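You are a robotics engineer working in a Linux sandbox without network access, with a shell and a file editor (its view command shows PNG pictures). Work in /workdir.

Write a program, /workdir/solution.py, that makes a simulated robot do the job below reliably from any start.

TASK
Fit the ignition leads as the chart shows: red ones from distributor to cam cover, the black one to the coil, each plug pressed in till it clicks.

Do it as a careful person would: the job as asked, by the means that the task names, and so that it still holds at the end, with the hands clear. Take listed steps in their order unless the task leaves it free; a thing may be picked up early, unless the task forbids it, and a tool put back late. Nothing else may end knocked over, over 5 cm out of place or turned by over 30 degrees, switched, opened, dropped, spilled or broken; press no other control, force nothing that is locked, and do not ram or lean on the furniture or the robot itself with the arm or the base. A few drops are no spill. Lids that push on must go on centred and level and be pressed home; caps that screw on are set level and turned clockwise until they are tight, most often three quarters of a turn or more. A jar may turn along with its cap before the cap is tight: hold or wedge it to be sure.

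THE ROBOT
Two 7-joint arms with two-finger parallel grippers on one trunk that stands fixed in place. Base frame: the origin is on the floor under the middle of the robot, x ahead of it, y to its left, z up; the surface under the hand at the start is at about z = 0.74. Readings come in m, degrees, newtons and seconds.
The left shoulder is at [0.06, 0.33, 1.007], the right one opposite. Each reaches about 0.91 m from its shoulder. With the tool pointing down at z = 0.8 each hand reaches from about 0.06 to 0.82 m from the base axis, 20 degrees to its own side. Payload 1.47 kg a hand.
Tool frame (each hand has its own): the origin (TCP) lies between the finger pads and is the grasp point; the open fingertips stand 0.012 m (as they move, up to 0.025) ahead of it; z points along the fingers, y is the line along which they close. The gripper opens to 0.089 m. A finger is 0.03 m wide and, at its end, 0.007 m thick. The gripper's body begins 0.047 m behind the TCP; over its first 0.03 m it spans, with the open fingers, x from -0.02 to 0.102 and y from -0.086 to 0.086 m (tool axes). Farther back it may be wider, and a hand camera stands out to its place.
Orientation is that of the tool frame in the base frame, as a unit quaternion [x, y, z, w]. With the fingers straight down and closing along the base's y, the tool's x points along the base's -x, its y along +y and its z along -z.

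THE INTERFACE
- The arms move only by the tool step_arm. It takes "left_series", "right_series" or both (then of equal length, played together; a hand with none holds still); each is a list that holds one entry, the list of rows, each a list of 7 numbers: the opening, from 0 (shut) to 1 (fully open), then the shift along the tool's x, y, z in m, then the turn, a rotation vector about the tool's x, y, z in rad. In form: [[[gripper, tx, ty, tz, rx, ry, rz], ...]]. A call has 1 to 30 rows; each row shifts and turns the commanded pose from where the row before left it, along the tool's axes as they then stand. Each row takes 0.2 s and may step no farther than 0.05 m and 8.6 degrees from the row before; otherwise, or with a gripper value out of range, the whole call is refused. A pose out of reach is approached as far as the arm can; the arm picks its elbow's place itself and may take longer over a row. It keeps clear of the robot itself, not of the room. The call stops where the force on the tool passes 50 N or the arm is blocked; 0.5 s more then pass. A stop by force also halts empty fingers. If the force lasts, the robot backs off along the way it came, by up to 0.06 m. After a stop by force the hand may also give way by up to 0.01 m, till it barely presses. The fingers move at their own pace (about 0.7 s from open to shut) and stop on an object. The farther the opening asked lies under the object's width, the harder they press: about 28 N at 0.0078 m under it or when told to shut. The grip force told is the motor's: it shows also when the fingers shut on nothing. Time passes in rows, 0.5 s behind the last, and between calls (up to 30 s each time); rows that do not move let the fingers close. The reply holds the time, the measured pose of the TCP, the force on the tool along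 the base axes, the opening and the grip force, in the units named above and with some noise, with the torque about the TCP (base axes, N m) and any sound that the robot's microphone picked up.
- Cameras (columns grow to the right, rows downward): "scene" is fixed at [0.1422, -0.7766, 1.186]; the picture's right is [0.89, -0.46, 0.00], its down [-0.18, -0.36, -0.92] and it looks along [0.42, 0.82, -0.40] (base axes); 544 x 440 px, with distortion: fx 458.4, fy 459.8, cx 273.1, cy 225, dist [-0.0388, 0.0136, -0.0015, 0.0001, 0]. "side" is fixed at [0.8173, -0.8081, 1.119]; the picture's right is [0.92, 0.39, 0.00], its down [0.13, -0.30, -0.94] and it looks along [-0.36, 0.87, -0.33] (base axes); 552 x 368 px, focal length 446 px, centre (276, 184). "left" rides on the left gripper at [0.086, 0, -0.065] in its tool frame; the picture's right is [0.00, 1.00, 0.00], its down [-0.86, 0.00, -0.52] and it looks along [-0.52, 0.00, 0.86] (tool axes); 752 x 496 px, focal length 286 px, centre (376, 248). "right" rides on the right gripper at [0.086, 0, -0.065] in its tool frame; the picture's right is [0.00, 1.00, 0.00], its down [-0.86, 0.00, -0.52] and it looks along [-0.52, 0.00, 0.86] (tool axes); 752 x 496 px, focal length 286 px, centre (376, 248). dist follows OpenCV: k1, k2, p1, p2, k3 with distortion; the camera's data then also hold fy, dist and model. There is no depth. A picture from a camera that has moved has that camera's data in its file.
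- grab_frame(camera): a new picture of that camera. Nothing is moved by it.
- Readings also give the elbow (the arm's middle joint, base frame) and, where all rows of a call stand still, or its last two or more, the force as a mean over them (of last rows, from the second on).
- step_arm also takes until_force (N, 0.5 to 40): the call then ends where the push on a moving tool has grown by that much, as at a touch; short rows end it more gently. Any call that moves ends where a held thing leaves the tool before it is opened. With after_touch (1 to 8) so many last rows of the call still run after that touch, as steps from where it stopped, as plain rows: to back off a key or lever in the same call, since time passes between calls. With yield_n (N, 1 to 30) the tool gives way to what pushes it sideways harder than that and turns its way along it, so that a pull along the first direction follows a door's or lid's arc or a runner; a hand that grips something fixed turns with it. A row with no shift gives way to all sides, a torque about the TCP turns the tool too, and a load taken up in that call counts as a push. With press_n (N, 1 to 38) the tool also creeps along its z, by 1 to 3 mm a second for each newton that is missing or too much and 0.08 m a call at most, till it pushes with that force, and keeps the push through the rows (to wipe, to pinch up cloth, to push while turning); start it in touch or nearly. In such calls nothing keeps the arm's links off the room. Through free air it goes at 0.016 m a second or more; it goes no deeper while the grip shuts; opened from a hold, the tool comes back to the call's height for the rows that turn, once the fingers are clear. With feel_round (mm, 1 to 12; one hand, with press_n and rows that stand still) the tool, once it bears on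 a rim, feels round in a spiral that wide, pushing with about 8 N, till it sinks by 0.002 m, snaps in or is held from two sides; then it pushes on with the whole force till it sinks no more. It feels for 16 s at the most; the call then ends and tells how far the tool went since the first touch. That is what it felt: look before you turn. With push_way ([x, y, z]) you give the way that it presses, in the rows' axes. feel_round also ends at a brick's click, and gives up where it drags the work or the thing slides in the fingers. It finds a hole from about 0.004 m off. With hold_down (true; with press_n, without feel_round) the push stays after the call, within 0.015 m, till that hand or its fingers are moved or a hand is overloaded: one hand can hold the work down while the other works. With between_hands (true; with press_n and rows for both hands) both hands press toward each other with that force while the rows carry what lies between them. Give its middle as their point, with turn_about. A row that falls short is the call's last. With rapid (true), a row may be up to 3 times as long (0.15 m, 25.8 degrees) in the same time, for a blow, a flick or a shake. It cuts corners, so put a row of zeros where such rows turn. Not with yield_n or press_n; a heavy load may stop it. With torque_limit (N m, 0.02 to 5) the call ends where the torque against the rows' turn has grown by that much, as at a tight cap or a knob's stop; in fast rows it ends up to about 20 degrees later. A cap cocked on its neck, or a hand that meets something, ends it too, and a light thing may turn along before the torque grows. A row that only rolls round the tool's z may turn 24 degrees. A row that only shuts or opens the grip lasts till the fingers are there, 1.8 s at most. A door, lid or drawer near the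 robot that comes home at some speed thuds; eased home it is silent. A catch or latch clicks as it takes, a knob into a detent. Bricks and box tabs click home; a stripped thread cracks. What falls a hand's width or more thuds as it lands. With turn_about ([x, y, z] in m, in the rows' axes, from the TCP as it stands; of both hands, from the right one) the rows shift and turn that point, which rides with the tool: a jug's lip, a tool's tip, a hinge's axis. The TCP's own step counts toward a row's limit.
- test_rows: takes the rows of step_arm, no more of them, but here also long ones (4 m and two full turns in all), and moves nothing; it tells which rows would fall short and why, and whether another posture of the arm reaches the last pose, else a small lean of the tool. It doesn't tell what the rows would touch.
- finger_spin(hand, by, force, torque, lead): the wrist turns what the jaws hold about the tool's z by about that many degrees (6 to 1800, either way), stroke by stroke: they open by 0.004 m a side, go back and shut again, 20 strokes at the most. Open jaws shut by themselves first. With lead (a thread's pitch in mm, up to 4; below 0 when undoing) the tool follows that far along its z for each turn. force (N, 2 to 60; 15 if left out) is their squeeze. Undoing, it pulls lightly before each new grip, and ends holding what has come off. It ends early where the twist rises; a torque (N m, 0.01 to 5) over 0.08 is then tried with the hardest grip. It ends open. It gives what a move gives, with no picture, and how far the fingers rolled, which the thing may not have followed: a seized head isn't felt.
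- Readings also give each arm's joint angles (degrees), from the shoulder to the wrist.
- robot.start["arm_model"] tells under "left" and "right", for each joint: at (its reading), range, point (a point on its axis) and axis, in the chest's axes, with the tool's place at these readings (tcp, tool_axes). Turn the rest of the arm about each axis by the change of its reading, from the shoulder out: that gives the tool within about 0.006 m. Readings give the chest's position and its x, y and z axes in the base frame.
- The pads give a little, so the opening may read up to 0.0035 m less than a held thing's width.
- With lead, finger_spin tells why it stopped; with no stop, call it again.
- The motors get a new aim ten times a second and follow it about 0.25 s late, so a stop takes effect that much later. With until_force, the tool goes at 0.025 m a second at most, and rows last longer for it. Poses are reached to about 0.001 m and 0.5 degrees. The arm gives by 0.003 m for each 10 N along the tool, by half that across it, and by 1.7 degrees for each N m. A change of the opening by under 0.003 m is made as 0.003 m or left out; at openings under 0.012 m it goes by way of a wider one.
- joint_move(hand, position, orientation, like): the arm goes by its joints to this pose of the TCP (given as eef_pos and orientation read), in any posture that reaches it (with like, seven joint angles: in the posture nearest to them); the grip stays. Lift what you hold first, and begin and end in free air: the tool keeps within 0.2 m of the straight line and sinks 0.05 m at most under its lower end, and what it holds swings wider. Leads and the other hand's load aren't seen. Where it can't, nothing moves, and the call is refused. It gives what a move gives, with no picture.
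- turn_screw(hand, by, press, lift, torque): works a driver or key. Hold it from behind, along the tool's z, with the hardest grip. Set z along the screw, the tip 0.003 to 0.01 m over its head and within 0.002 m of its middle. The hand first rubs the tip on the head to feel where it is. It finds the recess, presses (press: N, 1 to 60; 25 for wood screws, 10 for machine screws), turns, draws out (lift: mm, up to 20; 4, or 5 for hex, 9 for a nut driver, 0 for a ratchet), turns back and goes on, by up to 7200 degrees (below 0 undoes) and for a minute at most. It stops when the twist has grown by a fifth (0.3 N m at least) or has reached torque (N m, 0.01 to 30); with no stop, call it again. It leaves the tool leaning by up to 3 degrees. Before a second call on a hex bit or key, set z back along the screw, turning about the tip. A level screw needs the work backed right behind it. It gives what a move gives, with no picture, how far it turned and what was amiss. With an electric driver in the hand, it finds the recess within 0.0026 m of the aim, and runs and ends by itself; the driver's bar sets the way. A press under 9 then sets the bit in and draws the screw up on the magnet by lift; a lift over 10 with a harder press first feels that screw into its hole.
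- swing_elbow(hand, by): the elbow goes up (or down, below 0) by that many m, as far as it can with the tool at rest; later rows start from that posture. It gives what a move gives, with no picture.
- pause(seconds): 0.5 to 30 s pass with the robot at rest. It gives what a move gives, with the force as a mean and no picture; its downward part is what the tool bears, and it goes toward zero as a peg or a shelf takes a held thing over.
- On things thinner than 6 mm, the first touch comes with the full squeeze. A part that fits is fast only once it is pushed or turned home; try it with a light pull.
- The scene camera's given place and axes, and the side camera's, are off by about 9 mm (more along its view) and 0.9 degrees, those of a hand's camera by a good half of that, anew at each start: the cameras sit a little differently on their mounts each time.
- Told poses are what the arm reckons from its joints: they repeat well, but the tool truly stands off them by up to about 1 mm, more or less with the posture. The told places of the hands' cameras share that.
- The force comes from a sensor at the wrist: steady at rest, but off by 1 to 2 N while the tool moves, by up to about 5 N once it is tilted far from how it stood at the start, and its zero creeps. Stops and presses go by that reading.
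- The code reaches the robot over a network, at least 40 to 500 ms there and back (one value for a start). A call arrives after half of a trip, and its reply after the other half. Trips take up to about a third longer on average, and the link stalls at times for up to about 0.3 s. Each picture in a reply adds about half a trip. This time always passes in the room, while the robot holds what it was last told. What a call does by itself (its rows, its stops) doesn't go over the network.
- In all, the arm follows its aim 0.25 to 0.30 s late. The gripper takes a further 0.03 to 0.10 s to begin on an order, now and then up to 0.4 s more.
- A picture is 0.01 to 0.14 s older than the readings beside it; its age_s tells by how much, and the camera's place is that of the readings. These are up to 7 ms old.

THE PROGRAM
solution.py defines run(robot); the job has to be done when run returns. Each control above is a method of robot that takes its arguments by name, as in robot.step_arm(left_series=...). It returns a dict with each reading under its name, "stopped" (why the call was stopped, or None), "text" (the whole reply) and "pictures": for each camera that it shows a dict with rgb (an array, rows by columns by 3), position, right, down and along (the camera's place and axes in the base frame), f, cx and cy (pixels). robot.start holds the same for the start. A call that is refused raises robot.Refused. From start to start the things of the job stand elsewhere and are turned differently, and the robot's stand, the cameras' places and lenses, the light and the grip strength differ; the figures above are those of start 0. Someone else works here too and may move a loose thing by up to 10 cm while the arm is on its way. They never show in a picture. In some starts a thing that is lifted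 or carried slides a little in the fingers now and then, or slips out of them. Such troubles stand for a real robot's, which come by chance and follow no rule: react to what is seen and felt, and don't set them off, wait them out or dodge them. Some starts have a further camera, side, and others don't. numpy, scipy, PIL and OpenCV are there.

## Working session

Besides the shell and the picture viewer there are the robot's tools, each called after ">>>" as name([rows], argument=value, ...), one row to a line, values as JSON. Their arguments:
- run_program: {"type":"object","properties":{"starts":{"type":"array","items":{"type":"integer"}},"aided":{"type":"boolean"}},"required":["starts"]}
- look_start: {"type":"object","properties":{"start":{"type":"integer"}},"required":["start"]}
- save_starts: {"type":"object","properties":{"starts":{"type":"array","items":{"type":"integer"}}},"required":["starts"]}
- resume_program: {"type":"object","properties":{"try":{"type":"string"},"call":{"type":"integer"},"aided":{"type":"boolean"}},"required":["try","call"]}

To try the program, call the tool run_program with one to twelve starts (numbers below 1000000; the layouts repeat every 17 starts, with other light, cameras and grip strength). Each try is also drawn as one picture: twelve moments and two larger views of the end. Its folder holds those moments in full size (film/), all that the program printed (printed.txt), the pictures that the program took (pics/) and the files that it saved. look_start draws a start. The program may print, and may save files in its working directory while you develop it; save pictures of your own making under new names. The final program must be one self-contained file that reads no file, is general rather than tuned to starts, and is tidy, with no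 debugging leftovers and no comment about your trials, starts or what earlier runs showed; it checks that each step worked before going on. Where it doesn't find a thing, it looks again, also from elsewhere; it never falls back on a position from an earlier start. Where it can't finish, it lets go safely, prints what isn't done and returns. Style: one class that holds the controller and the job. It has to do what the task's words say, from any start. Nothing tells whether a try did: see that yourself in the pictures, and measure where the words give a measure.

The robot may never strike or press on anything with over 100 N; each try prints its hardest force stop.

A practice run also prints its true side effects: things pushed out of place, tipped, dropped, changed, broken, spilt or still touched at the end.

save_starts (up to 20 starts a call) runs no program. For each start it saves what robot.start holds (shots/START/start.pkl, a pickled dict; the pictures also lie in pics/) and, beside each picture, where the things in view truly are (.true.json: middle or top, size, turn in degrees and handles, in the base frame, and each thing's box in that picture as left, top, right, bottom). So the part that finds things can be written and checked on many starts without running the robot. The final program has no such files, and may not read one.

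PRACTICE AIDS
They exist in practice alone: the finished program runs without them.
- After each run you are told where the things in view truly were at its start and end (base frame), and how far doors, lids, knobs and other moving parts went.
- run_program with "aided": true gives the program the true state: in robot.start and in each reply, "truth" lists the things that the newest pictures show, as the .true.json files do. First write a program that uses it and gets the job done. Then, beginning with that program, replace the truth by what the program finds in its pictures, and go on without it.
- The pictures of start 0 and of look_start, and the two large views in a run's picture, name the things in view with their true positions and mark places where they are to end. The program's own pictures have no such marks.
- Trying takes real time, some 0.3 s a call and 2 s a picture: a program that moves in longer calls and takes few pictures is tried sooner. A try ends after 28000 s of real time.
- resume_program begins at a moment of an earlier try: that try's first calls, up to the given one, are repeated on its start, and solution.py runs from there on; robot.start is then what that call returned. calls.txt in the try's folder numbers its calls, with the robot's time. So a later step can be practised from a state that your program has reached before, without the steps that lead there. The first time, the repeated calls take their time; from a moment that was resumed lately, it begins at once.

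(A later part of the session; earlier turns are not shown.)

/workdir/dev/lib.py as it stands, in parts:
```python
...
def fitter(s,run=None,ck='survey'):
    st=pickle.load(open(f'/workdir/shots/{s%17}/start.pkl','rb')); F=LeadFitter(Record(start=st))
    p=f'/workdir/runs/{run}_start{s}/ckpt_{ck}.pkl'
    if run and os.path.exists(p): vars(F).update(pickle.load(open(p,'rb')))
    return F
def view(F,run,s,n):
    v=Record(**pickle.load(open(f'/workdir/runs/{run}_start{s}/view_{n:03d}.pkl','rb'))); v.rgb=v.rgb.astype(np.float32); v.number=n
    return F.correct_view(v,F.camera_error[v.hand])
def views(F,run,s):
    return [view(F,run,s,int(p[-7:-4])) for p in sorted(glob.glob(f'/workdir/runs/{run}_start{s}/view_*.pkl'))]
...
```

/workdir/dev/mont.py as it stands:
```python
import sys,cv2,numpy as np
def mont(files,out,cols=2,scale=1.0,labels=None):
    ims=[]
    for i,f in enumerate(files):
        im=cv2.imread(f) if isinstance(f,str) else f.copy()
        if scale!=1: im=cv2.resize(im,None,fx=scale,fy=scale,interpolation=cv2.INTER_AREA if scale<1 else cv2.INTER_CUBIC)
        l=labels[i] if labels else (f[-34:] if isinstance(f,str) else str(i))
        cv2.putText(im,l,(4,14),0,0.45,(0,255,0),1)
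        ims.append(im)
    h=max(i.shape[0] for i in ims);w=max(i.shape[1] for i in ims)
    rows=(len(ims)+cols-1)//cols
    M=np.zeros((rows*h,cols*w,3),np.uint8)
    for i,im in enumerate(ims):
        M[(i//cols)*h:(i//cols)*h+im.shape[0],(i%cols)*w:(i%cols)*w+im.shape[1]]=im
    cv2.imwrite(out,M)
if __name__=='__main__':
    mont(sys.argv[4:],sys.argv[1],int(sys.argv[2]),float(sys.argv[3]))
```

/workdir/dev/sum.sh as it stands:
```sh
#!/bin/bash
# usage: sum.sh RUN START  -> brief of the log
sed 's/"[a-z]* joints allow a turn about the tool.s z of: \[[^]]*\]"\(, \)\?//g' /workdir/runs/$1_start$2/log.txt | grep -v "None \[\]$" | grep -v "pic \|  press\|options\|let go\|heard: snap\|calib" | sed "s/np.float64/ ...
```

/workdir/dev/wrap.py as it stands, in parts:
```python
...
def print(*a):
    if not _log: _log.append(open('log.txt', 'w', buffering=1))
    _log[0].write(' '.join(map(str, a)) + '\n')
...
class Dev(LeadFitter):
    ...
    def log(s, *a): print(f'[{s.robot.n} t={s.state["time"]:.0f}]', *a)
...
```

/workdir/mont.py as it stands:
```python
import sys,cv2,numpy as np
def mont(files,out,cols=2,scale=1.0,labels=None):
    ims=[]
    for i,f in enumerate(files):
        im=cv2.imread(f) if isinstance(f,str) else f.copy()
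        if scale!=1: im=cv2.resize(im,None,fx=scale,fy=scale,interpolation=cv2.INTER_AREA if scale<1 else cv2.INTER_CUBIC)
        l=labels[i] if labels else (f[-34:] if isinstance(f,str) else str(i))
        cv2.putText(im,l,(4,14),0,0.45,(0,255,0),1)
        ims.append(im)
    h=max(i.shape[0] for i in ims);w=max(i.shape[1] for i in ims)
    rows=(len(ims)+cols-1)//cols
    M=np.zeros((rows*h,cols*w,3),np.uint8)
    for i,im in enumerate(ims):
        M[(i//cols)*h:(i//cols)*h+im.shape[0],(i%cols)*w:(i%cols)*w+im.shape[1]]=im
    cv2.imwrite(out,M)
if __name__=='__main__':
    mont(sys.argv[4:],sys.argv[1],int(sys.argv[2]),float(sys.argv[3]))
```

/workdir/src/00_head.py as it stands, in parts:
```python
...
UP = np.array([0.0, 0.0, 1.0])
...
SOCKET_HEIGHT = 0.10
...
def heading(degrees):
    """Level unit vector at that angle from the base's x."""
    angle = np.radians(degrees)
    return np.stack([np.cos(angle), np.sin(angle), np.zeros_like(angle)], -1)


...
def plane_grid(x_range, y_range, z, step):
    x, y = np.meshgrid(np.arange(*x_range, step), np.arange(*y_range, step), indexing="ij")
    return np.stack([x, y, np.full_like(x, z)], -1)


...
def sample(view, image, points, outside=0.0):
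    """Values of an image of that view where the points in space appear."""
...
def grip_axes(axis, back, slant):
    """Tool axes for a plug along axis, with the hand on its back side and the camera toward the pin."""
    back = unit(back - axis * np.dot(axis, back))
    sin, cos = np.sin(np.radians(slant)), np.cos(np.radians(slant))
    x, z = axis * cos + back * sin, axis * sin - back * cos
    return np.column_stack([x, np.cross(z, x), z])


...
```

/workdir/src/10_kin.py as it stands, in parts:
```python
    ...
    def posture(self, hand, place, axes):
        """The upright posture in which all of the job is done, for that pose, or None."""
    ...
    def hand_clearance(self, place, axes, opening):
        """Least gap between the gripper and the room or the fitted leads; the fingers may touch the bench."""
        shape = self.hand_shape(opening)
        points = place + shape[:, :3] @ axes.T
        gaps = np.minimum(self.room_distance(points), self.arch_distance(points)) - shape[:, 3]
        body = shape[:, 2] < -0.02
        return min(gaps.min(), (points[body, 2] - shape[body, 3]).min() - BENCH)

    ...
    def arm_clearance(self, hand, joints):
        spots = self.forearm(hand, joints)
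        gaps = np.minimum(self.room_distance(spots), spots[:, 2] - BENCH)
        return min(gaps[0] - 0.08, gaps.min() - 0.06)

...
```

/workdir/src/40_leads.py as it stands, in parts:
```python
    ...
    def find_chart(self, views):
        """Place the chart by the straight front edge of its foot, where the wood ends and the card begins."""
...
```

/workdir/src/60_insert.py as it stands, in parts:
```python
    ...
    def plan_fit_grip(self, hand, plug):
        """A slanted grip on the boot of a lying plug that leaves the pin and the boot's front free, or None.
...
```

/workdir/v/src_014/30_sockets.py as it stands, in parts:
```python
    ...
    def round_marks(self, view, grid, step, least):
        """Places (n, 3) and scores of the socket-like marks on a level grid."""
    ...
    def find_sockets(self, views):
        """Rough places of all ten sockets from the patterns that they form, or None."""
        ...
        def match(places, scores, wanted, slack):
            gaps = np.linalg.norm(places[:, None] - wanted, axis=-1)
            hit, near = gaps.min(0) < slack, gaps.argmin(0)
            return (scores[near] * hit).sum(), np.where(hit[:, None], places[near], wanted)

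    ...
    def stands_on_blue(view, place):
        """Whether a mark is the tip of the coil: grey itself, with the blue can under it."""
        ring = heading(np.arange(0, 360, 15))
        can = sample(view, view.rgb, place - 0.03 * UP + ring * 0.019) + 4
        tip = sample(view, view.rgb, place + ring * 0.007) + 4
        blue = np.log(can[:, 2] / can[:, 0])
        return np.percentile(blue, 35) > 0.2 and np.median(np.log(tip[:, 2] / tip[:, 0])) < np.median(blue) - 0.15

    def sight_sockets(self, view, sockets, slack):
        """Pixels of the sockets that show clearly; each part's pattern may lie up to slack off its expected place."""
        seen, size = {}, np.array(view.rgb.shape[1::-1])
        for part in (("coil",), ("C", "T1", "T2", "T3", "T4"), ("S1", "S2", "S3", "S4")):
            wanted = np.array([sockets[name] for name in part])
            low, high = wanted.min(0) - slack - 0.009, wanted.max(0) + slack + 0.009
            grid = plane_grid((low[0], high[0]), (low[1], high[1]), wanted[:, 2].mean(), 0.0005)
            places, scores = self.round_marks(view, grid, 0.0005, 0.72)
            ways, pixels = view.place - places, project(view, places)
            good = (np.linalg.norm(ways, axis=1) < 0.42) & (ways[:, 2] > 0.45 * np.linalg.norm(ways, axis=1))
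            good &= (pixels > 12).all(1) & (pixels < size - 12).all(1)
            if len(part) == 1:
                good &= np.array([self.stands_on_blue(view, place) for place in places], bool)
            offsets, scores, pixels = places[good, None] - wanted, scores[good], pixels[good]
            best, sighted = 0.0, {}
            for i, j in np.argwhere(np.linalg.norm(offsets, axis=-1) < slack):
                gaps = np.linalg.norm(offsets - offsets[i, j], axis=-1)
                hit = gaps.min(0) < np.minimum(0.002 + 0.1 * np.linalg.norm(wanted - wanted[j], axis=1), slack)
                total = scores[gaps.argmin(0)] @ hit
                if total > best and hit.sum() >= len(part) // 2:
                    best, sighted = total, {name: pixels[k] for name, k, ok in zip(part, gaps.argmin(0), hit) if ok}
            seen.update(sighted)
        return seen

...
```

View /workdir/runs/016_start40/film.png

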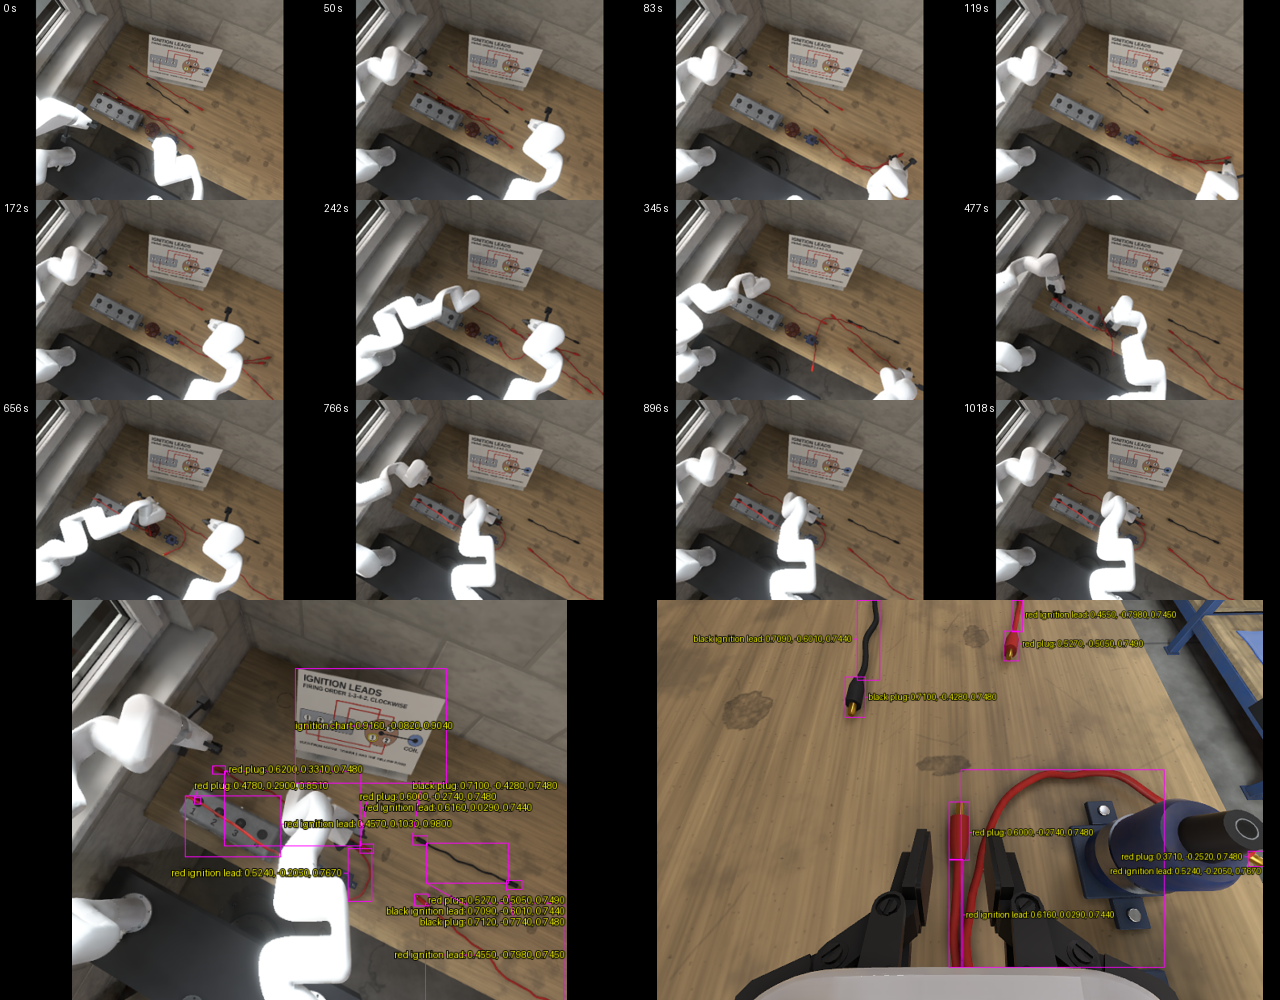

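```bash
cd /workdir; dev/sum.sh 016 45 230 | head -75; echo; dev/sum.sh 016 43 230 | head -40
```

```text
[24 t=53] CHECKPOINT survey calls 24
[26 t=53] scan [(r,0.7,0.26,60),(r,0.55,-0.34,-102),(b,0.63,-0.29,-102),(r,0.52,0.34,78),(r,0.68,0.42,78),(r,0.63,-0.2,-96),(r,0.47,-0.29,-102),(r,0.5,0.46,108),(b,0.72,0.06,72),(r,0.56,-0.17,-84)]
[26 t=53] DRAG drag_best lay_out right red [ 0.55 -0.34] -> [ 0.35 -1.16]
[29 t=62] approach right red [ 0.5515 -0.3447] moved 1 misfit 0.011
[37 t=75] take right True [ 0.5536 -0.3231  0.7654] dz 3.7 open 0.035 lift 0.0 lean 55 cost 0.69 -> 0.0165
[45 t=91] scan [(b,0.63,-0.29,-108),(r,0.52,0.34,90),(r,0.52,0.36,-78),(r,0.68,0.42,84),(r,0.54,-0.26,72),(r,0.63,-0.2,-96),(r,0.47,-0.28,-102),(r,0.5,0.46,102),(b,0.72,0.06,72),(r,0.55,-0.17,-84),(r,0.43,-0.87,-84)]
[45 t=91] DRAG drag_best lay_out right red [ 0.43 -0.87] -> [ 0.35 -1.16]
[48 t=100] approach right red [ 0.4316 -0.8689] moved 4 misfit 0.011
[53 t=109] take right True [ 0.4232 -0.844   0.7654] dz 3.6 open 0.035 lift 0.0 lean 55 cost 0.69 -> 0.0165
[61 t=124] scan [(b,0.63,-0.29,-108),(r,0.52,0.34,90),(r,0.68,0.42,84),(r,0.63,-0.2,-96),(r,0.47,-0.28,-102),(r,0.5,0.46,102),(r,0.47,-0.57,78),(b,0.72,0.06,72),(r,0.55,-0.17,-84)]
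[61 t=124] DRAG drag_best lay_out right red [ 0.55 -0.17] -> [ 0.39 -1.13]
[64 t=132] approach right red [ 0.5536 -0.1709] moved 2 misfit 0.012
[72 t=145] take right True [ 0.5507 -0.1511  0.7678] dz 2.5 open 0.027 lift 0.0 lean 40 cost 0.0 -> 0.016
   [75 t=158.4] step_arm None [heard: thud,thud]
[81 t=165] scan [(b,0.63,-0.29,-108),(r,0.68,0.42,84),(r,0.63,-0.2,-96),(r,0.47,-0.57,72),(b,0.72,0.06,72),(r,0.41,-0.5,84)]
[81 t=165] DRAG drag_best lay_out right black [ 0.63 -0.29] -> [ 0.69 -0.78]
[84 t=174] approach right black [ 0.6302 -0.2924] moved 3 misfit 0.021
[92 t=186] take right True [ 0.6353 -0.2756  0.7678] dz 2.7 open 0.027 lift 0.0 lean 40 cost 0.0 -> 0.0165
[100 t=201] scan [(b,0.68,-0.42,96),(r,0.68,0.42,84),(r,0.63,-0.2,-96),(r,0.47,-0.57,72),(r,0.41,-0.5,84),(b,0.69,-0.79,-90)]
[103 t=208] approach left red [0.6796 0.4249] moved 4 misfit 0.011
[108 t=216] tilt left [0.6789 0.421  0.7474] 0.3 0.022 flat [0.679  0.4208 0.748 ]
[113 t=224] take left True [0.676  0.3913 0.766 ] dz 1.1 open 0.03 lift 0.0 lean 57 cost 0.0 -> 0.0165
[120 t=236] approach right red [ 0.6329 -0.1769] moved 2 misfit 0.013
[123 t=242] tilt right [ 0.6319 -0.1787  0.7485] 1.4 0.01 flat [ 0.6317 -0.1791  0.748 ]
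[128 t=250] take right True [ 0.6351 -0.1496  0.7669] dz 1.7 open 0.03 lift 0.0 lean 52 cost 0.0 -> 0.0165
[131 t=252] CHECKPOINT bothS1 calls 131
[138 t=263] seat T1 [-0.4095 -0.5655  0.    ]
[141 t=269] probe -1 0
[157 t=287] seat S1 [0.057  0.1358 0.    ]
[162 t=295] probe -1 0
[185 t=327] CHECKPOINT S1 calls 185
[187 t=327] scan [(b,0.68,-0.42,96),(r,0.47,-0.57,72),(r,0.41,-0.5,84),(b,0.69,-0.79,-90)]
[187 t=327] DRAG drag_best lay_out right red [ 0.41 -0.5 ] -> [0.6  0.07]
[190 t=335] approach right red [ 0.4096 -0.5031] moved 1 misfit 0.006
[196 t=345] take right True [ 0.4059 -0.5232  0.7678] dz 2.9 open 0.027 lift 0.0 lean 40 cost 0.0 -> 0.016
[204 t=361] scan [(b,0.68,-0.42,96),(r,0.53,-0.55,54),(r,0.5,-0.56,-102),(r,0.6,0.07,90),(b,0.69,-0.79,-90)]
[204 t=361] DRAG lay_out take_both_ends left red [0.6  0.07] -> [0.6  0.34]
[207 t=368] approach left red [0.5982 0.067 ] moved 1 misfit 0.006
[215 t=381] take left True [0.5971 0.0489 0.7674] dz 2.2 open 0.027 lift 0.0 lean 20 cost 1.6 -> 0.0165
[223 t=394] scan [(b,0.68,-0.42,96),(r,0.6,0.34,90),(r,0.55,-0.29,-96),(r,0.53,-0.55,54),(b,0.69,-0.79,-90)]
[226 t=402] approach left red [0.5982 0.339 ] moved 2 misfit 0.010
[231 t=409] tilt left [0.5988 0.3371 0.7474] 0.1 0.02 flat [0.5989 0.3369 0.748 ]
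[238 t=420] take left True [0.5986 0.3072 0.7659] dz 1.2 open 0.03 lift 0.0 lean 57 cost 0.0 -> 0.0165
[245 t=431] approach right red [ 0.5509 -0.2589] moved 2 misfit 0.013
[250 t=439] tilt right [ 0.5522 -0.2605  0.7483] 1.0 0.012 flat [ 0.5522 -0.2607  0.748 ]
[258 t=451] take right True [ 0.5539 -0.231   0.7661] dz 0.6 open 0.03 lift 0.0 lean 56 cost 0.0 -> 0.0165
[261 t=453] CHECKPOINT bothS2 calls 261
[268 t=464] seat T2 [-0.473  -0.4531  0.    ]
[273 t=472] probe -1 0
[289 t=491] seat S2 [-0.0056 -0.1308  0.    ]
[294 t=498] probe -1 0
[317 t=530] CHECKPOINT S2 calls 317
[319 t=530] scan [(b,0.68,-0.42,96),(r,0.53,-0.55,60),(b,0.69,-0.79,-90)]
[319 t=530] DRAG drag_best lay_out right black [ 0.68 -0.42] -> [0.6  0.07]
[322 t=538] approach right black [ 0.6769 -0.4171] moved 1 misfit 0.009
[327 t=546] take right True [ 0.6786 -0.4368  0.7678] dz 3.1 open 0.027 lift 0.0 lean 40 cost 0.0 -> 0.0165
[335 t=561] scan [(b,0.6,-0.3,-90),(r,0.53,-0.55,60),(b,0.6,0.06,90)]
[335 t=561] DRAG lay_out take_both_ends left black [0.6  0.06] -> [0.6  0.21]
[338 t=569] approach left black [0.5962 0.063 ] moved 1 misfit 0.016
[343 t=578] take left True [0.5965 0.047  0.7674] dz 2.3 open 0.027 lift 0.0 lean 20 cost 1.63 -> 0.0165
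[351 t=590] scan [(b,0.6,0.21,90),(r,0.53,-0.55,60),(b,0.59,-0.15,-96)]
[354 t=597] approach left black [0.6002 0.207 ] moved 1 misfit 0.010
[359 t=605] tilt left [0.5991 0.2073 0.7484] -1.1 0.019 flat [0.5991 0.2071 0.748 ]
[367 t=617] take left True [0.5991 0.177  0.7659] dz 1.0 open 0.03 lift 0.0 lean 57 cost 0.0 -> 0.0165
[374 t=628] approach right black [ 0.5982 -0.121 ] moved 7 misfit 0.018
[379 t=636] tilt right [ 0.5976 -0.1256  0.7488] 26.6 0.016 flat [ 0.5974 -0.1281  0.748 ]
[384 t=645] take right True [ 0.5983 -0.1022  0.7687] dz 2.1 open 0.03 lift 0.0 lean 28 cost 0.0 -> 0.0165
[387 t=647] CHECKPOINT bothC calls 387
[394 t=657] seat C [-0.7678 -0.145   0.    ]
[399 t=666] probe -1 0
[417 t=687] seat coil [0. 0. 0.]
[420 t=692] probe -1 0
[442 t=724] CHECKPOINT C calls 442
[444 t=724] scan [(r,0.53,-0.55,60)]
[444 t=724] DRAG drag_best lay_out right red [ 0.53 -0.55] -> [0.6  0.07]

[24 t=45] CHECKPOINT survey calls 24
[26 t=45] scan [(r,0.75,0.29,84),(r,0.68,-0.33,-96),(b,0.73,-0.28,-96),(r,0.66,0.47,90),(r,0.52,-0.34,-96),(r,0.59,0.48,90),(r,0.67,-0.16,-90),(r,0.62,-0.15,-90),(b,0.76,0.08,84)]
[26 t=45] DRAG drag_best lay_out right red [ 0.52 -0.34] -> [ 0.4  -1.16]
[29 t=52] approach right red [ 0.5234 -0.3429] moved 1 misfit 0.008
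[34 t=58] take right True [ 0.5252 -0.3232  0.7678] dz 2.2 open 0.027 lift 0.0 lean 40 cost 0.8 -> 0.0164
[43 t=74] scan [(r,0.75,0.29,84),(r,0.68,-0.33,-96),(b,0.73,-0.28,-96),(r,0.66,0.47,90),(r,0.59,0.48,96),(r,0.67,-0.16,-90),(r,0.62,-0.15,-90),(b,0.76,0.08,84)]
[43 t=74] DRAG drag_best lay_out right red [ 0.62 -0.15] -> [ 0.4  -1.16]
[46 t=81] approach right red [ 0.6168 -0.149 ] moved 1 misfit 0.009
[51 t=88] take right True [ 0.6146 -0.1288  0.7678] dz 2.0 open 0.027 lift 0.0 lean 40 cost 0.8 -> 0.0164
[60 t=107] scan [(r,0.75,0.29,84),(r,0.67,-0.33,-96),(b,0.73,-0.28,-96),(r,0.66,0.47,90),(r,0.67,-0.16,-90),(b,0.76,0.08,84)]
[60 t=107] DRAG drag_best lay_out right red [ 0.67 -0.33] -> [ 0.4  -1.16]
[63 t=114] approach right red [ 0.6734 -0.3329] moved 1 misfit 0.008
[71 t=123] take right True [ 0.6766 -0.3138  0.7678] dz 2.3 open 0.027 lift 0.0 lean 40 cost 0.8 -> 0.0164
[80 t=139] scan [(b,0.73,-0.28,-96),(r,0.66,0.47,90),(r,0.67,-0.16,-90),(r,0.56,-0.52,72),(b,0.76,0.08,84)]
[80 t=139] DRAG drag_best lay_out right black [ 0.73 -0.28] -> [ 0.71 -0.78]
[83 t=144] approach right black [ 0.7334 -0.2789] moved 4 misfit 0.015
[88 t=151] take right True [ 0.731  -0.2624  0.7672] dz 3.2 open 0.035 lift 0.0 lean 40 cost 0.44 -> 0.0164
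[96 t=165] scan [(b,0.64,-0.42,96),(r,0.66,0.47,90),(r,0.67,-0.16,-96),(r,0.56,-0.52,72)]
[96 t=165] DRAG lay_out take_both_ends right red [ 0.67 -0.16] -> [ 0.62 -0.15]
[99 t=171] approach right red [ 0.6674 -0.1629] moved 2 misfit 0.007
[104 t=179] take right True [ 0.6668 -0.1435  0.7678] dz 1.8 open 0.027 lift 0.0 lean 40 cost 0.0 -> 0.0164
[112 t=189] scan [(b,0.64,-0.42,96),(r,0.66,0.47,90),(r,0.56,-0.52,72),(r,0.62,-0.15,-96),(b,0.71,-0.78,-72)]
[115 t=194] approach left red [0.6628 0.473 ] moved 2 misfit 0.012
[120 t=200] tilt left [0.6627 0.471  0.7475] 0.6 0.02 flat [0.6626 0.4709 0.748 ]
[127 t=208] take left True [0.6638 0.4413 0.7661] dz 1.1 open 0.03 lift 0.0 lean 56 cost 0.0 -> 0.0164
[131 t=212] approach right red [ 0.6214 -0.1289] None
[131 t=212] FAILED TRY {right: T1,left: S1} [left]
[142 t=224] scan [(b,0.64,-0.42,96),(r,0.66,0.47,90),(r,0.56,-0.52,72),(r,0.62,-0.15,-96),(b,0.71,-0.78,-72)]
[145 t=230] approach left red [0.6628 0.473 ] moved 2 misfit 0.012
[150 t=236] tilt left [0.6632 0.4711 0.7473] 0.3 0.023 flat [0.6632 0.471  0.748 ]
[158 t=245] take left True [0.6642 0.4413 0.766 ] dz 1.1 open 0.03 lift 0.0 lean 57 cost 0.0 -> 0.0164
[162 t=248] approach right red [ 0.6214 -0.1309] None
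[162 t=248] FAILED TRY {right: T1,left: S1} [left]
[173 t=262] scan [(b,0.64,-0.42,96),(r,0.66,0.48,90),(r,0.56,-0.52,72),(r,0.62,-0.15,-96),(b,0.71,-0.78,-72)]
[176 t=268] approach left red [0.6628 0.475 ] moved 3 misfit 0.014
[181 t=273] tilt left [0.6644 0.4724 0.7473] -0.0 0.022 flat [0.6646 0.4724 0.748 ]
[187 t=281] take left True [0.6652 0.4425 0.7659] dz 1.2 open 0.03 lift 0.0 lean 57 cost 0.0 -> 0.0164
[191 t=284] approach right red [ 0.6214 -0.1289] None
[191 t=284] FAILED TRY {right: T1,left: S1} [left]
[202 t=296] scan [(b,0.64,-0.42,96),(r,0.66,0.48,90),(r,0.56,-0.52,72),(r,0.62,-0.15,-96),(b,0.71,-0.78,-72)]
```

View /workdir/runs/016_start45/film.png

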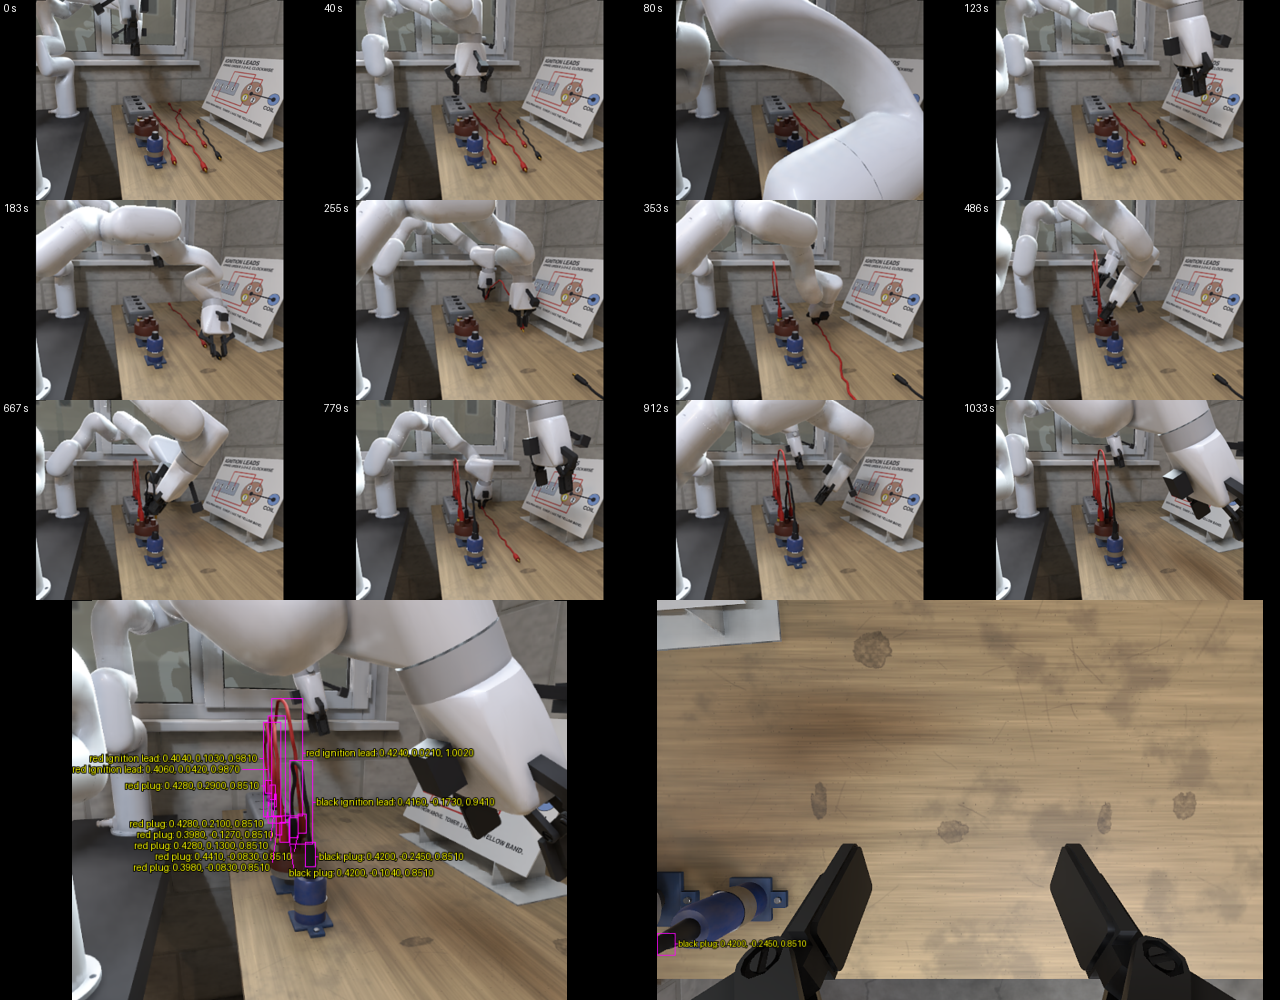

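```bash
cd /workdir; cat dev/lib.py; ls runs/016_start39 runs/016_start39/pics | head -50; python3 mont.py v/m.png 3 0.6 runs/016_start39/view_00[1-9].png
```

```text
import glob,pickle,time,json,sys,os
exec(''.join(open(f).read() for f in sorted(glob.glob('/workdir/src/[0-8]*.py'))))
np.set_printoptions(precision=4,suppress=True,linewidth=220)
sys.path.insert(0,'/workdir'); from mont import mont
def fitter(s,run=None,ck='survey'):
    st=pickle.load(open(f'/workdir/shots/{s%17}/start.pkl','rb')); F=LeadFitter(Record(start=st))
    p=f'/workdir/runs/{run}_start{s}/ckpt_{ck}.pkl'
    if run and os.path.exists(p): vars(F).update(pickle.load(open(p,'rb')))
    return F
def view(F,run,s,n):
    v=Record(**pickle.load(open(f'/workdir/runs/{run}_start{s}/view_{n:03d}.pkl','rb'))); v.rgb=v.rgb.astype(np.float32); v.number=n
    return F.correct_view(v,F.camera_error[v.hand])
def views(F,run,s):
    return [view(F,run,s,int(p[-7:-4])) for p in sorted(glob.glob(f'/workdir/runs/{run}_start{s}/view_*.pkl'))]
def bgr(v): return np.ascontiguousarray(v.rgb[...,::-1].astype(np.uint8))
def true_plugs(things):
    out=[]
    leads=[t for t in things if 'lead' in t['name']]
    ends=[np.array(c) for l in leads for c in l['corners']]
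    for t in things:
        if 'plug' in t['name']:
            c=np.array(t['centre']); e=min(ends,key=lambda e:np.linalg.norm(e-c)) if ends else c+1
            a=unit(c-e) if np.linalg.norm(c-e)<0.035 else None
            out.append(Record(colour=t['name'].split()[0],centre=c,axis=a,shoulder=None if a is None else c+a*0.011,raw=t))
    return out
def start_truth(s):
    th=[]
    for f in glob.glob(f'/workdir/shots/{s%17}/pics/*.true.json'):
        for t in json.load(open(f))['things']:
            if not any(t['name']==u['name'] and t['centre']==u['centre'] for u in th): th.append(t)
    return th
runs/016_start39:
calls.txt
film
film.png
log.txt
pics
printed.txt
solution.py
view_001.pkl
view_001.png
view_002.pkl
view_002.png
view_003.pkl
view_003.png
view_004.pkl
view_004.png
view_005.pkl
view_005.png
view_006.pkl
view_006.png
view_007.pkl
view_007.png
view_008.pkl
view_008.png
view_009.pkl
view_009.png

runs/016_start39/pics:
000_left.json
000_left.png
000_right.json
000_right.png
000_scene.json
000_scene.png
000_side.json
000_side.png
002_left.json
002_left.png
005_right.json
005_right.png
007_left.json
007_left.png
010_right.json
010_right.png
012_left.json
012_left.png
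015_right.json
015_right.png
017_right.json
017_right.png
```

View /workdir/v/m.png

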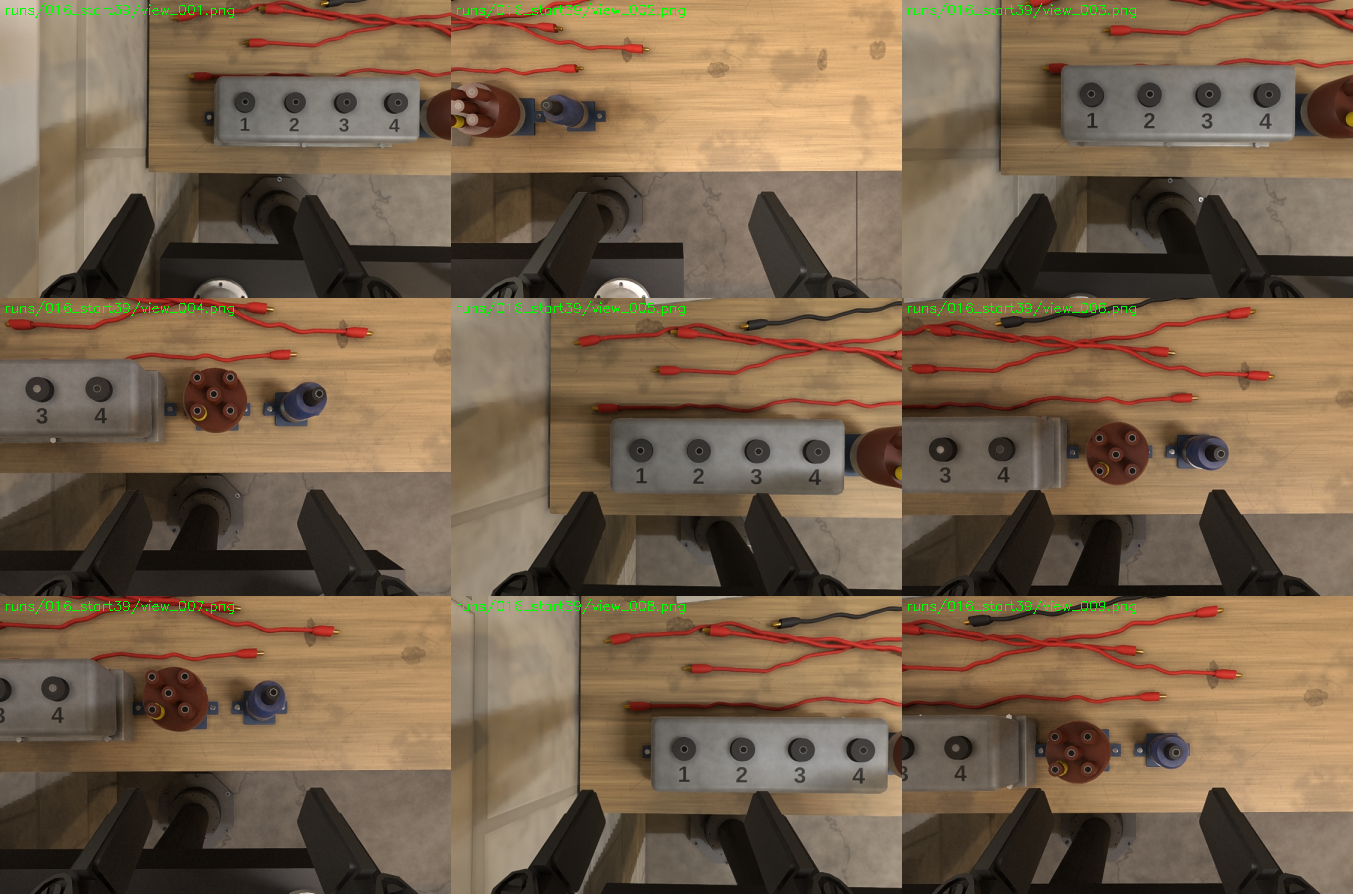

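```bash
cd /workdir; cat > dev/t21.py <<'E'
exec(open('/workdir/dev/lib.py').read())
import re
ring = heading(np.arange(0, 360, 15))
for d in sorted(glob.glob('runs/01[56]_start*')):
    run,s=re.match(r'runs/(\d+)_start(\d+)',d).groups(); s=int(s)
    F=fitter(s,run)
    if not F.sockets:
        F.sockets={'coil':np.array([0.47,-0.245,0.84])}
    out=[]
    for n in range(1,11):
        try: v=view(F,run,s,n)
        except Exception: continue
        if v.hand!='right': continue
        c=F.sockets['coil']
        if s==39:
            p,sc=F.round_marks(v,plane_grid((0.3,0.6),(-0.3,-0.15),0.84,0.001),0.001,0.6)
            if not len(p): continue
            c=p[sc.argmax()]
        can = sample(v, v.rgb, c - 0.03 * UP + ring * 0.019) + 4
        tip = sample(v, v.rgb, c + ring * 0.007) + 4
        wood = sample(v, v.rgb, c - 0.1*UP + ring * 0.09) + 4
        b=np.log(can[:,2]/can[:,0]); t=np.median(np.log(tip[:,2]/tip[:,0])); w=np.median(np.log(wood[:,2]/wood[:,0]))
        out.append(f'{np.percentile(b,35):.2f}/{np.median(b)-t:.2f}/{t:.2f}/{w:.2f}')
    print(s,out)
E
python3 dev/t21.py
```

```text
17 ['0.16/0.14/0.05/-0.32', '0.32/0.41/0.00/-0.42', '0.38/0.34/0.04/-0.38', '0.20/0.43/-0.06/-0.39', '0.31/0.28/0.06/-0.40']
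20 ['0.11/-0.02/0.15/-0.22', '0.41/0.46/0.03/-0.32', '0.45/0.33/0.13/-0.29', '0.26/0.59/-0.10/-0.31', '0.35/0.29/0.07/-0.30']
22 ['0.18/0.18/0.02/-0.37', '0.32/0.39/-0.01/-0.35', '0.37/0.33/0.05/-0.35', '0.17/0.36/-0.06/-0.34', '0.28/0.18/0.12/-0.33']
27 ['0.34/0.19/0.17/-0.23', '0.40/0.43/0.06/-0.31', '0.46/0.34/0.14/-0.27', '0.28/0.38/0.04/-0.29', '0.34/0.25/0.11/-0.29']
30 ['0.03/0.21/-0.16/-0.50', '0.26/0.45/-0.14/-0.47', '0.24/0.34/-0.08/-0.48', '0.15/0.33/-0.09/-0.42', '0.21/0.18/0.06/-0.46']
31 ['0.19/0.21/0.02/-0.38', '0.31/0.44/-0.04/-0.42', '0.37/0.36/0.02/-0.40', '0.24/0.43/-0.04/-0.41', '0.30/0.27/0.04/-0.41']
34 ['0.12/0.15/-0.02/-0.39', '0.26/0.46/-0.10/-0.47', '0.30/0.35/-0.02/-0.44', '0.16/0.45/-0.12/-0.46', '0.24/0.25/-0.00/-0.45']
35 ['0.17/0.22/-0.01/-0.40', '0.34/0.38/0.03/-0.44', '0.38/0.34/0.05/-0.43', '0.21/0.37/-0.08/-0.38', '0.35/0.21/0.17/-0.42']
36 ['0.03/0.10/-0.04/-0.39', '0.27/0.45/-0.08/-0.50', '0.27/0.34/-0.05/-0.44', '0.28/0.40/-0.05/-0.48', '0.29/0.26/0.06/-0.48']
37 ['0.23/0.21/0.06/-0.35', '0.36/0.37/0.08/-0.33', '0.43/0.33/0.11/-0.34', '0.33/0.29/0.09/-0.32', '0.36/0.19/0.19/-0.32']
38 ['0.20/0.18/0.03/-0.39', '0.35/0.34/0.07/-0.43', '0.32/0.53/-0.10/-0.44', '0.39/0.40/0.02/-0.43']
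39 ['0.00/0.31/-0.22/-0.60', '-0.54/-0.79/0.27/-0.56', '-0.55/-0.75/0.25/-0.55', '-0.56/-0.77/0.23/-0.56', '0.17/0.30/-0.12/-0.52']
40 ['0.15/0.13/0.03/-0.41', '0.27/0.40/-0.02/-0.45', '0.34/0.34/0.01/-0.43', '0.21/0.34/-0.04/-0.42', '0.33/0.24/0.10/-0.42']
41 ['0.14/0.08/0.08/-0.28', '0.37/0.46/0.03/-0.38', '0.41/0.35/0.09/-0.35', '0.42/0.44/0.07/-0.38', '0.39/0.31/0.10/-0.38']
42 ['0.15/0.20/-0.03/-0.37', '0.28/0.44/-0.05/-0.46', '0.31/0.32/-0.00/-0.40', '0.28/0.35/-0.00/-0.42', '0.33/0.23/0.12/-0.42']
43 ['0.07/0.08/0.01/-0.41', '0.26/0.44/-0.08/-0.48', '0.33/0.39/-0.03/-0.47', '0.23/0.42/-0.07/-0.47', '0.25/0.27/-0.00/-0.47']
45 ['0.13/0.19/-0.03/-0.46', '0.27/0.40/-0.04/-0.42', '0.32/0.35/-0.01/-0.41', '0.11/0.38/-0.12/-0.38', '0.24/0.19/0.07/-0.40']
46 ['0.15/0.14/0.03/-0.34', '0.29/0.47/-0.09/-0.43', '0.35/0.34/0.03/-0.41', '0.25/0.42/-0.04/-0.42', '0.29/0.26/0.04/-0.42']
```

```bash
cd /workdir; python3 - <<'E'
import re
p='src/30_sockets.py'; s=open(p).read()
old=s[s.index('        ring = heading(np.arange(0, 360, 15))\n        can ='):s.index('    def sight_sockets')]
new='''        def blueness(below, radius):
            rgb = sample(view, view.rgb, place - below * UP + heading(np.arange(0, 360, 15)) * radius) + 4
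            return np.log(rgb[:, 2] / rgb[:, 0])

        can, tip, wood = blueness(0.03, 0.019), blueness(0.0, 0.007), blueness(SOCKET_HEIGHT, 0.08)
        return np.percentile(can, 35) > np.median(wood) + 0.5 and np.median(can) > np.median(tip) + 0.15

'''
s=s.replace(old,new).replace("grey itself, with the blue can under it.","grey itself, on a can that is far bluer than the bench.")
open(p,'w').write(s)
E
cat > dev/t22.py <<'E'
exec(open('/workdir/dev/lib.py').read())
F=fitter(39,'016'); vs=views(F,'016',39)
for k in (2,4,6,9): print(k,F.find_sockets(vs[:k]))
F=fitter(43,'016'); vs=[view(F,'016',43,n) for n in (11,12)]
print([ (v.hand,v.caller) for v in vs], F.sockets['C'])
F.find_chart(vs); print(F.chart)
for y in (-0.2,-0.15,-0.14,-0.13,-0.1):
  plug=Record(colour='red',shoulder=np.array([0.6214,y,0.748]),axis=heading(-96))
  print(y,F.plan_fit_grip('right',plug) is not None)
  for slant in (57,47):
    axes = grip_axes(plug.axis, UP, slant); place=plug.shoulder-0.029*plug.axis+UP*0.018
    for up in (0,0.05):
        j=F.posture('right',place+UP*up,axes)
        print('   ',slant,up,round(F.hand_clearance(place+UP*up,axes,0.04),3), j if j is None else (np.degrees(j).round(),round(F.arm_clearance('right',j),3)))
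E
python3 dev/t22.py
```

```text
2 None
4 {'C': array([ 0.4726, -0.1034,  0.84  ]), 'coil': array([ 0.471 , -0.2377,  0.84  ]), 'S1': array([0.4758, 0.2908, 0.84  ]), 'S2': array([0.4757, 0.2089, 0.84  ]), 'S3': array([0.4757, 0.1262, 0.84  ]), 'S4': array([0.4756, 0.043 , 0.84  ]), 'T1': array([ 0.4494, -0.0806,  0.84  ]), 'T3': array([ 0.4953, -0.0803,  0.84  ]), 'T4': array([ 0.4958, -0.1262,  0.84  ]), 'T2': array([ 0.4498, -0.1265,  0.84  ])}
6 {'C': array([ 0.4689, -0.104 ,  0.84  ]), 'coil': array([ 0.4697, -0.2512,  0.84  ]), 'S1': array([0.474 , 0.2911, 0.84  ]), 'S2': array([0.4737, 0.2092, 0.84  ]), 'S3': array([0.4731, 0.1267, 0.84  ]), 'S4': array([0.4728, 0.0435, 0.84  ]), 'T1': array([ 0.446 , -0.1272,  0.84  ]), 'T3': array([ 0.4458, -0.0812,  0.84  ]), 'T4': array([ 0.4918, -0.081 ,  0.84  ]), 'T2': array([ 0.492 , -0.1269,  0.84  ])}
9 {'C': array([ 0.4689, -0.104 ,  0.84  ]), 'coil': array([ 0.4691, -0.2481,  0.84  ]), 'S1': array([0.474 , 0.2911, 0.84  ]), 'S2': array([0.4737, 0.2092, 0.84  ]), 'S3': array([0.4731, 0.1267, 0.84  ]), 'S4': array([0.4728, 0.0435, 0.84  ]), 'T1': array([ 0.446 , -0.1272,  0.84  ]), 'T3': array([ 0.4458, -0.0812,  0.84  ]), 'T4': array([ 0.4918, -0.081 ,  0.84  ]), 'T2': array([ 0.492 , -0.1269,  0.84  ])}
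[('left', ['work', 'fit_lead', 'take_both_ends', 'lay_out', 'scan']), ('right', ['work', 'fit_lead', 'take_both_ends', 'lay_out', 'scan'])] [ 0.4698 -0.0547  0.84  ]
namespace(middle=array([0.8368, 0.0233, 0.742 ]), facing=array([-0.9969,  0.0785, -0.    ]))
-0.2 True
    57 0 0.022 (array([ 33.,  72.,  -1.,  48., -41., 100., 136.]), np.float64(0.071))
    57 0.05 0.07 (array([ 33.,  66.,  -1.,  51., -41., 103., 134.]), np.float64(0.114))
    47 0 0.038 (array([ 31.,  61.,  -1.,  62., -35.,  88., 137.]), np.float64(0.101))
    47 0.05 0.073 (array([ 31.,  56.,  -1.,  63., -35.,  92., 135.]), np.float64(0.142))
-0.15 True
    57 0 0.022 None
    57 0.05 0.049 None
    47 0 0.038 (array([ 35.,  71.,  -1.,  45., -33.,  97., 136.]), np.float64(0.094))
    47 0.05 0.051 (array([ 35.,  66.,  -1.,  46., -34., 100., 134.]), np.float64(0.137))
-0.14 True
    57 0 0.022 None
    57 0.05 0.047 None
    47 0 0.038 (array([ 35.,  74.,  -1.,  40., -33.,  99., 135.]), np.float64(0.093))
    47 0.05 0.049 (array([ 35.,  69.,  -1.,  41., -34., 103., 133.]), np.float64(0.136))
-0.13 False
    57 0 0.022 None
    57 0.05 0.046 None
    47 0 0.038 None
    47 0.05 0.048 None
-0.1 False
    57 0 0.022 None
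    57 0.05 0.049 None
    47 0 0.038 None
    47 0.05 0.05 None
```

```bash
cd /workdir; cat > dev/t23.py <<'E'
import re,sys,glob,ast,numpy as np
for d in sorted(glob.glob(f'runs/{sys.argv[1]}_start*')):
    out=[];last=None;pend=None
    for l in open(d+'/log.txt'):
        if ' scan ' in l:
            pl=ast.literal_eval(l[l.index('scan ')+5:])
            if pend and last:
                gone=[p for p in last if not any(q[0]==p[0] and np.hypot(q[1]-p[1],q[2]-p[2])<0.045 for q in pl)]
                vis=[p for p in gone if p[2]>-0.62]
                out.append(f'{pend}{len(vis)}')
            last=pl;pend=None
        elif 'DRAG failed' in l: pend=(pend or '')+'!'
        elif 'DRAG' in l:
            y=float(l.split('->')[1].strip(' []\n').split()[1]); 
            pend='part' if ' part ' in l else 'stir' if 'stir' in l else 'L' if ' left ' in l else 'P' if y<-0.6 else 'F' if y>0 else 'tail'
        elif 'CHECKPOINT S' in l or 'CHECKPOINT C' in l: out.append('|'); pend=None
        elif 'FAILED TRY' in l: out.append('XX'); pend=None
    print(d[-7:],' '.join(out))
E
python3 dev/t23.py 016; for s in 34 35 36 37 38 41 42 45 46; do echo $s $(grep -c probe runs/016_start$s/log.txt) $(grep -o "heard: [a-z, ]*" runs/016_start$s/log.txt | sort | uniq -c) $(grep -c "left the tool" runs/016_start$s/log.txt); done
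```

```text
start34 P3 P1 P2 P1 P2 P2 | F1 L1 | F1 L2 | F0 L2 | F1 L2 |
start35 P4 P2 P2 tail1 | F1 L2 | F1 L2 | F2 L3 part2 | F1 L2 |
start36 P6 P3 P2 P2 F1 L2 | F1 L2 | F1 L2 | F1 L2 | F1 L2 |
start37 P1 P2 P4 P2 F2 L3 part1 | F1 L2 | F1 L2 | F1 L2 | F1 L2 |
start38 P1 P2 P2 P4 L2 P4 L2 | F1 L2 | F1 L2 | F1 L2 | F1 L2 |
start39 
start40 P6 P!0 P!0 stir2 P2 F2 L5 part1 part1 | P!0 F!0 stir2 F1 L2 XX XX XX XX XX XX
start41 P3 P2 P2 P2 P2 F2 L4 part2 part3 | F1 L4 part1 | F1 L2 | F2 L2 | stir0 F1 L2 |
start42 P1 P4 P2 P4 F2 L2 part1 | F1 L2 | F1 L2 | F1 L2 | F1 L2 |
start43 P1 P2 P2 P2 tail1 XX XX XX XX XX tail0 XX
start45 P2 P1 P4 P2 | F1 L1 | F1 L2 | F0 L2 |
start46 P2 P1 P2 P2 L2 | F1 L2 | F1 L2 | F1 L2 | F1 L2 |
34 11 10 heard: snap 0
35 10 10 heard: snap 0
36 11 10 heard: snap 0
37 11 10 heard: snap 0
38 10 10 heard: snap 0
41 10 10 heard: snap 0
42 10 10 heard: snap 0
45 8 8 heard: snap 1 heard: thud, thud 0
46 12 10 heard: snap 0
```

```bash
cd /workdir; grep -n "pic\|DRAG\|scan" runs/016_start40/log.txt | sed -n 10,22p | cut -c1-100; python3 mont.py v/m.png 2 0.9 runs/016_start40/view_01[1245].png
```

```text
12:[22 t=39] pic 10 right 
16:[25 t=46] pic 11 left 
17:[26 t=46] pic 12 right 
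18:[26 t=46] scan [('r', 0.75, -0.35, -96), ('r', 0.81, 0.27, 84), ('b', 0.69, -0.27, -102), ('r', 0
20:[26 t=46] DRAG drag_best lay_out right red [ 0.48 -0.4 ] -> [ 0.4  -1.16]
22:[29 t=54] pic 13 right 
36:[42 t=78] pic 14 left 
37:[43 t=78] pic 15 right 
38:[43 t=78] scan [('r', 0.75, -0.36, -96), ('r', 0.81, 0.27, 84), ('b', 0.69, -0.27, -102), ('b', 0
40:[43 t=78] DRAG drag_best lay_out right red [ 0.61 -0.78] -> [ 0.51 -1.06]
42:[46 t=83] pic 16 right 
57:[58 t=99] DRAG failed
59:[61 t=103] pic 17 left 
```

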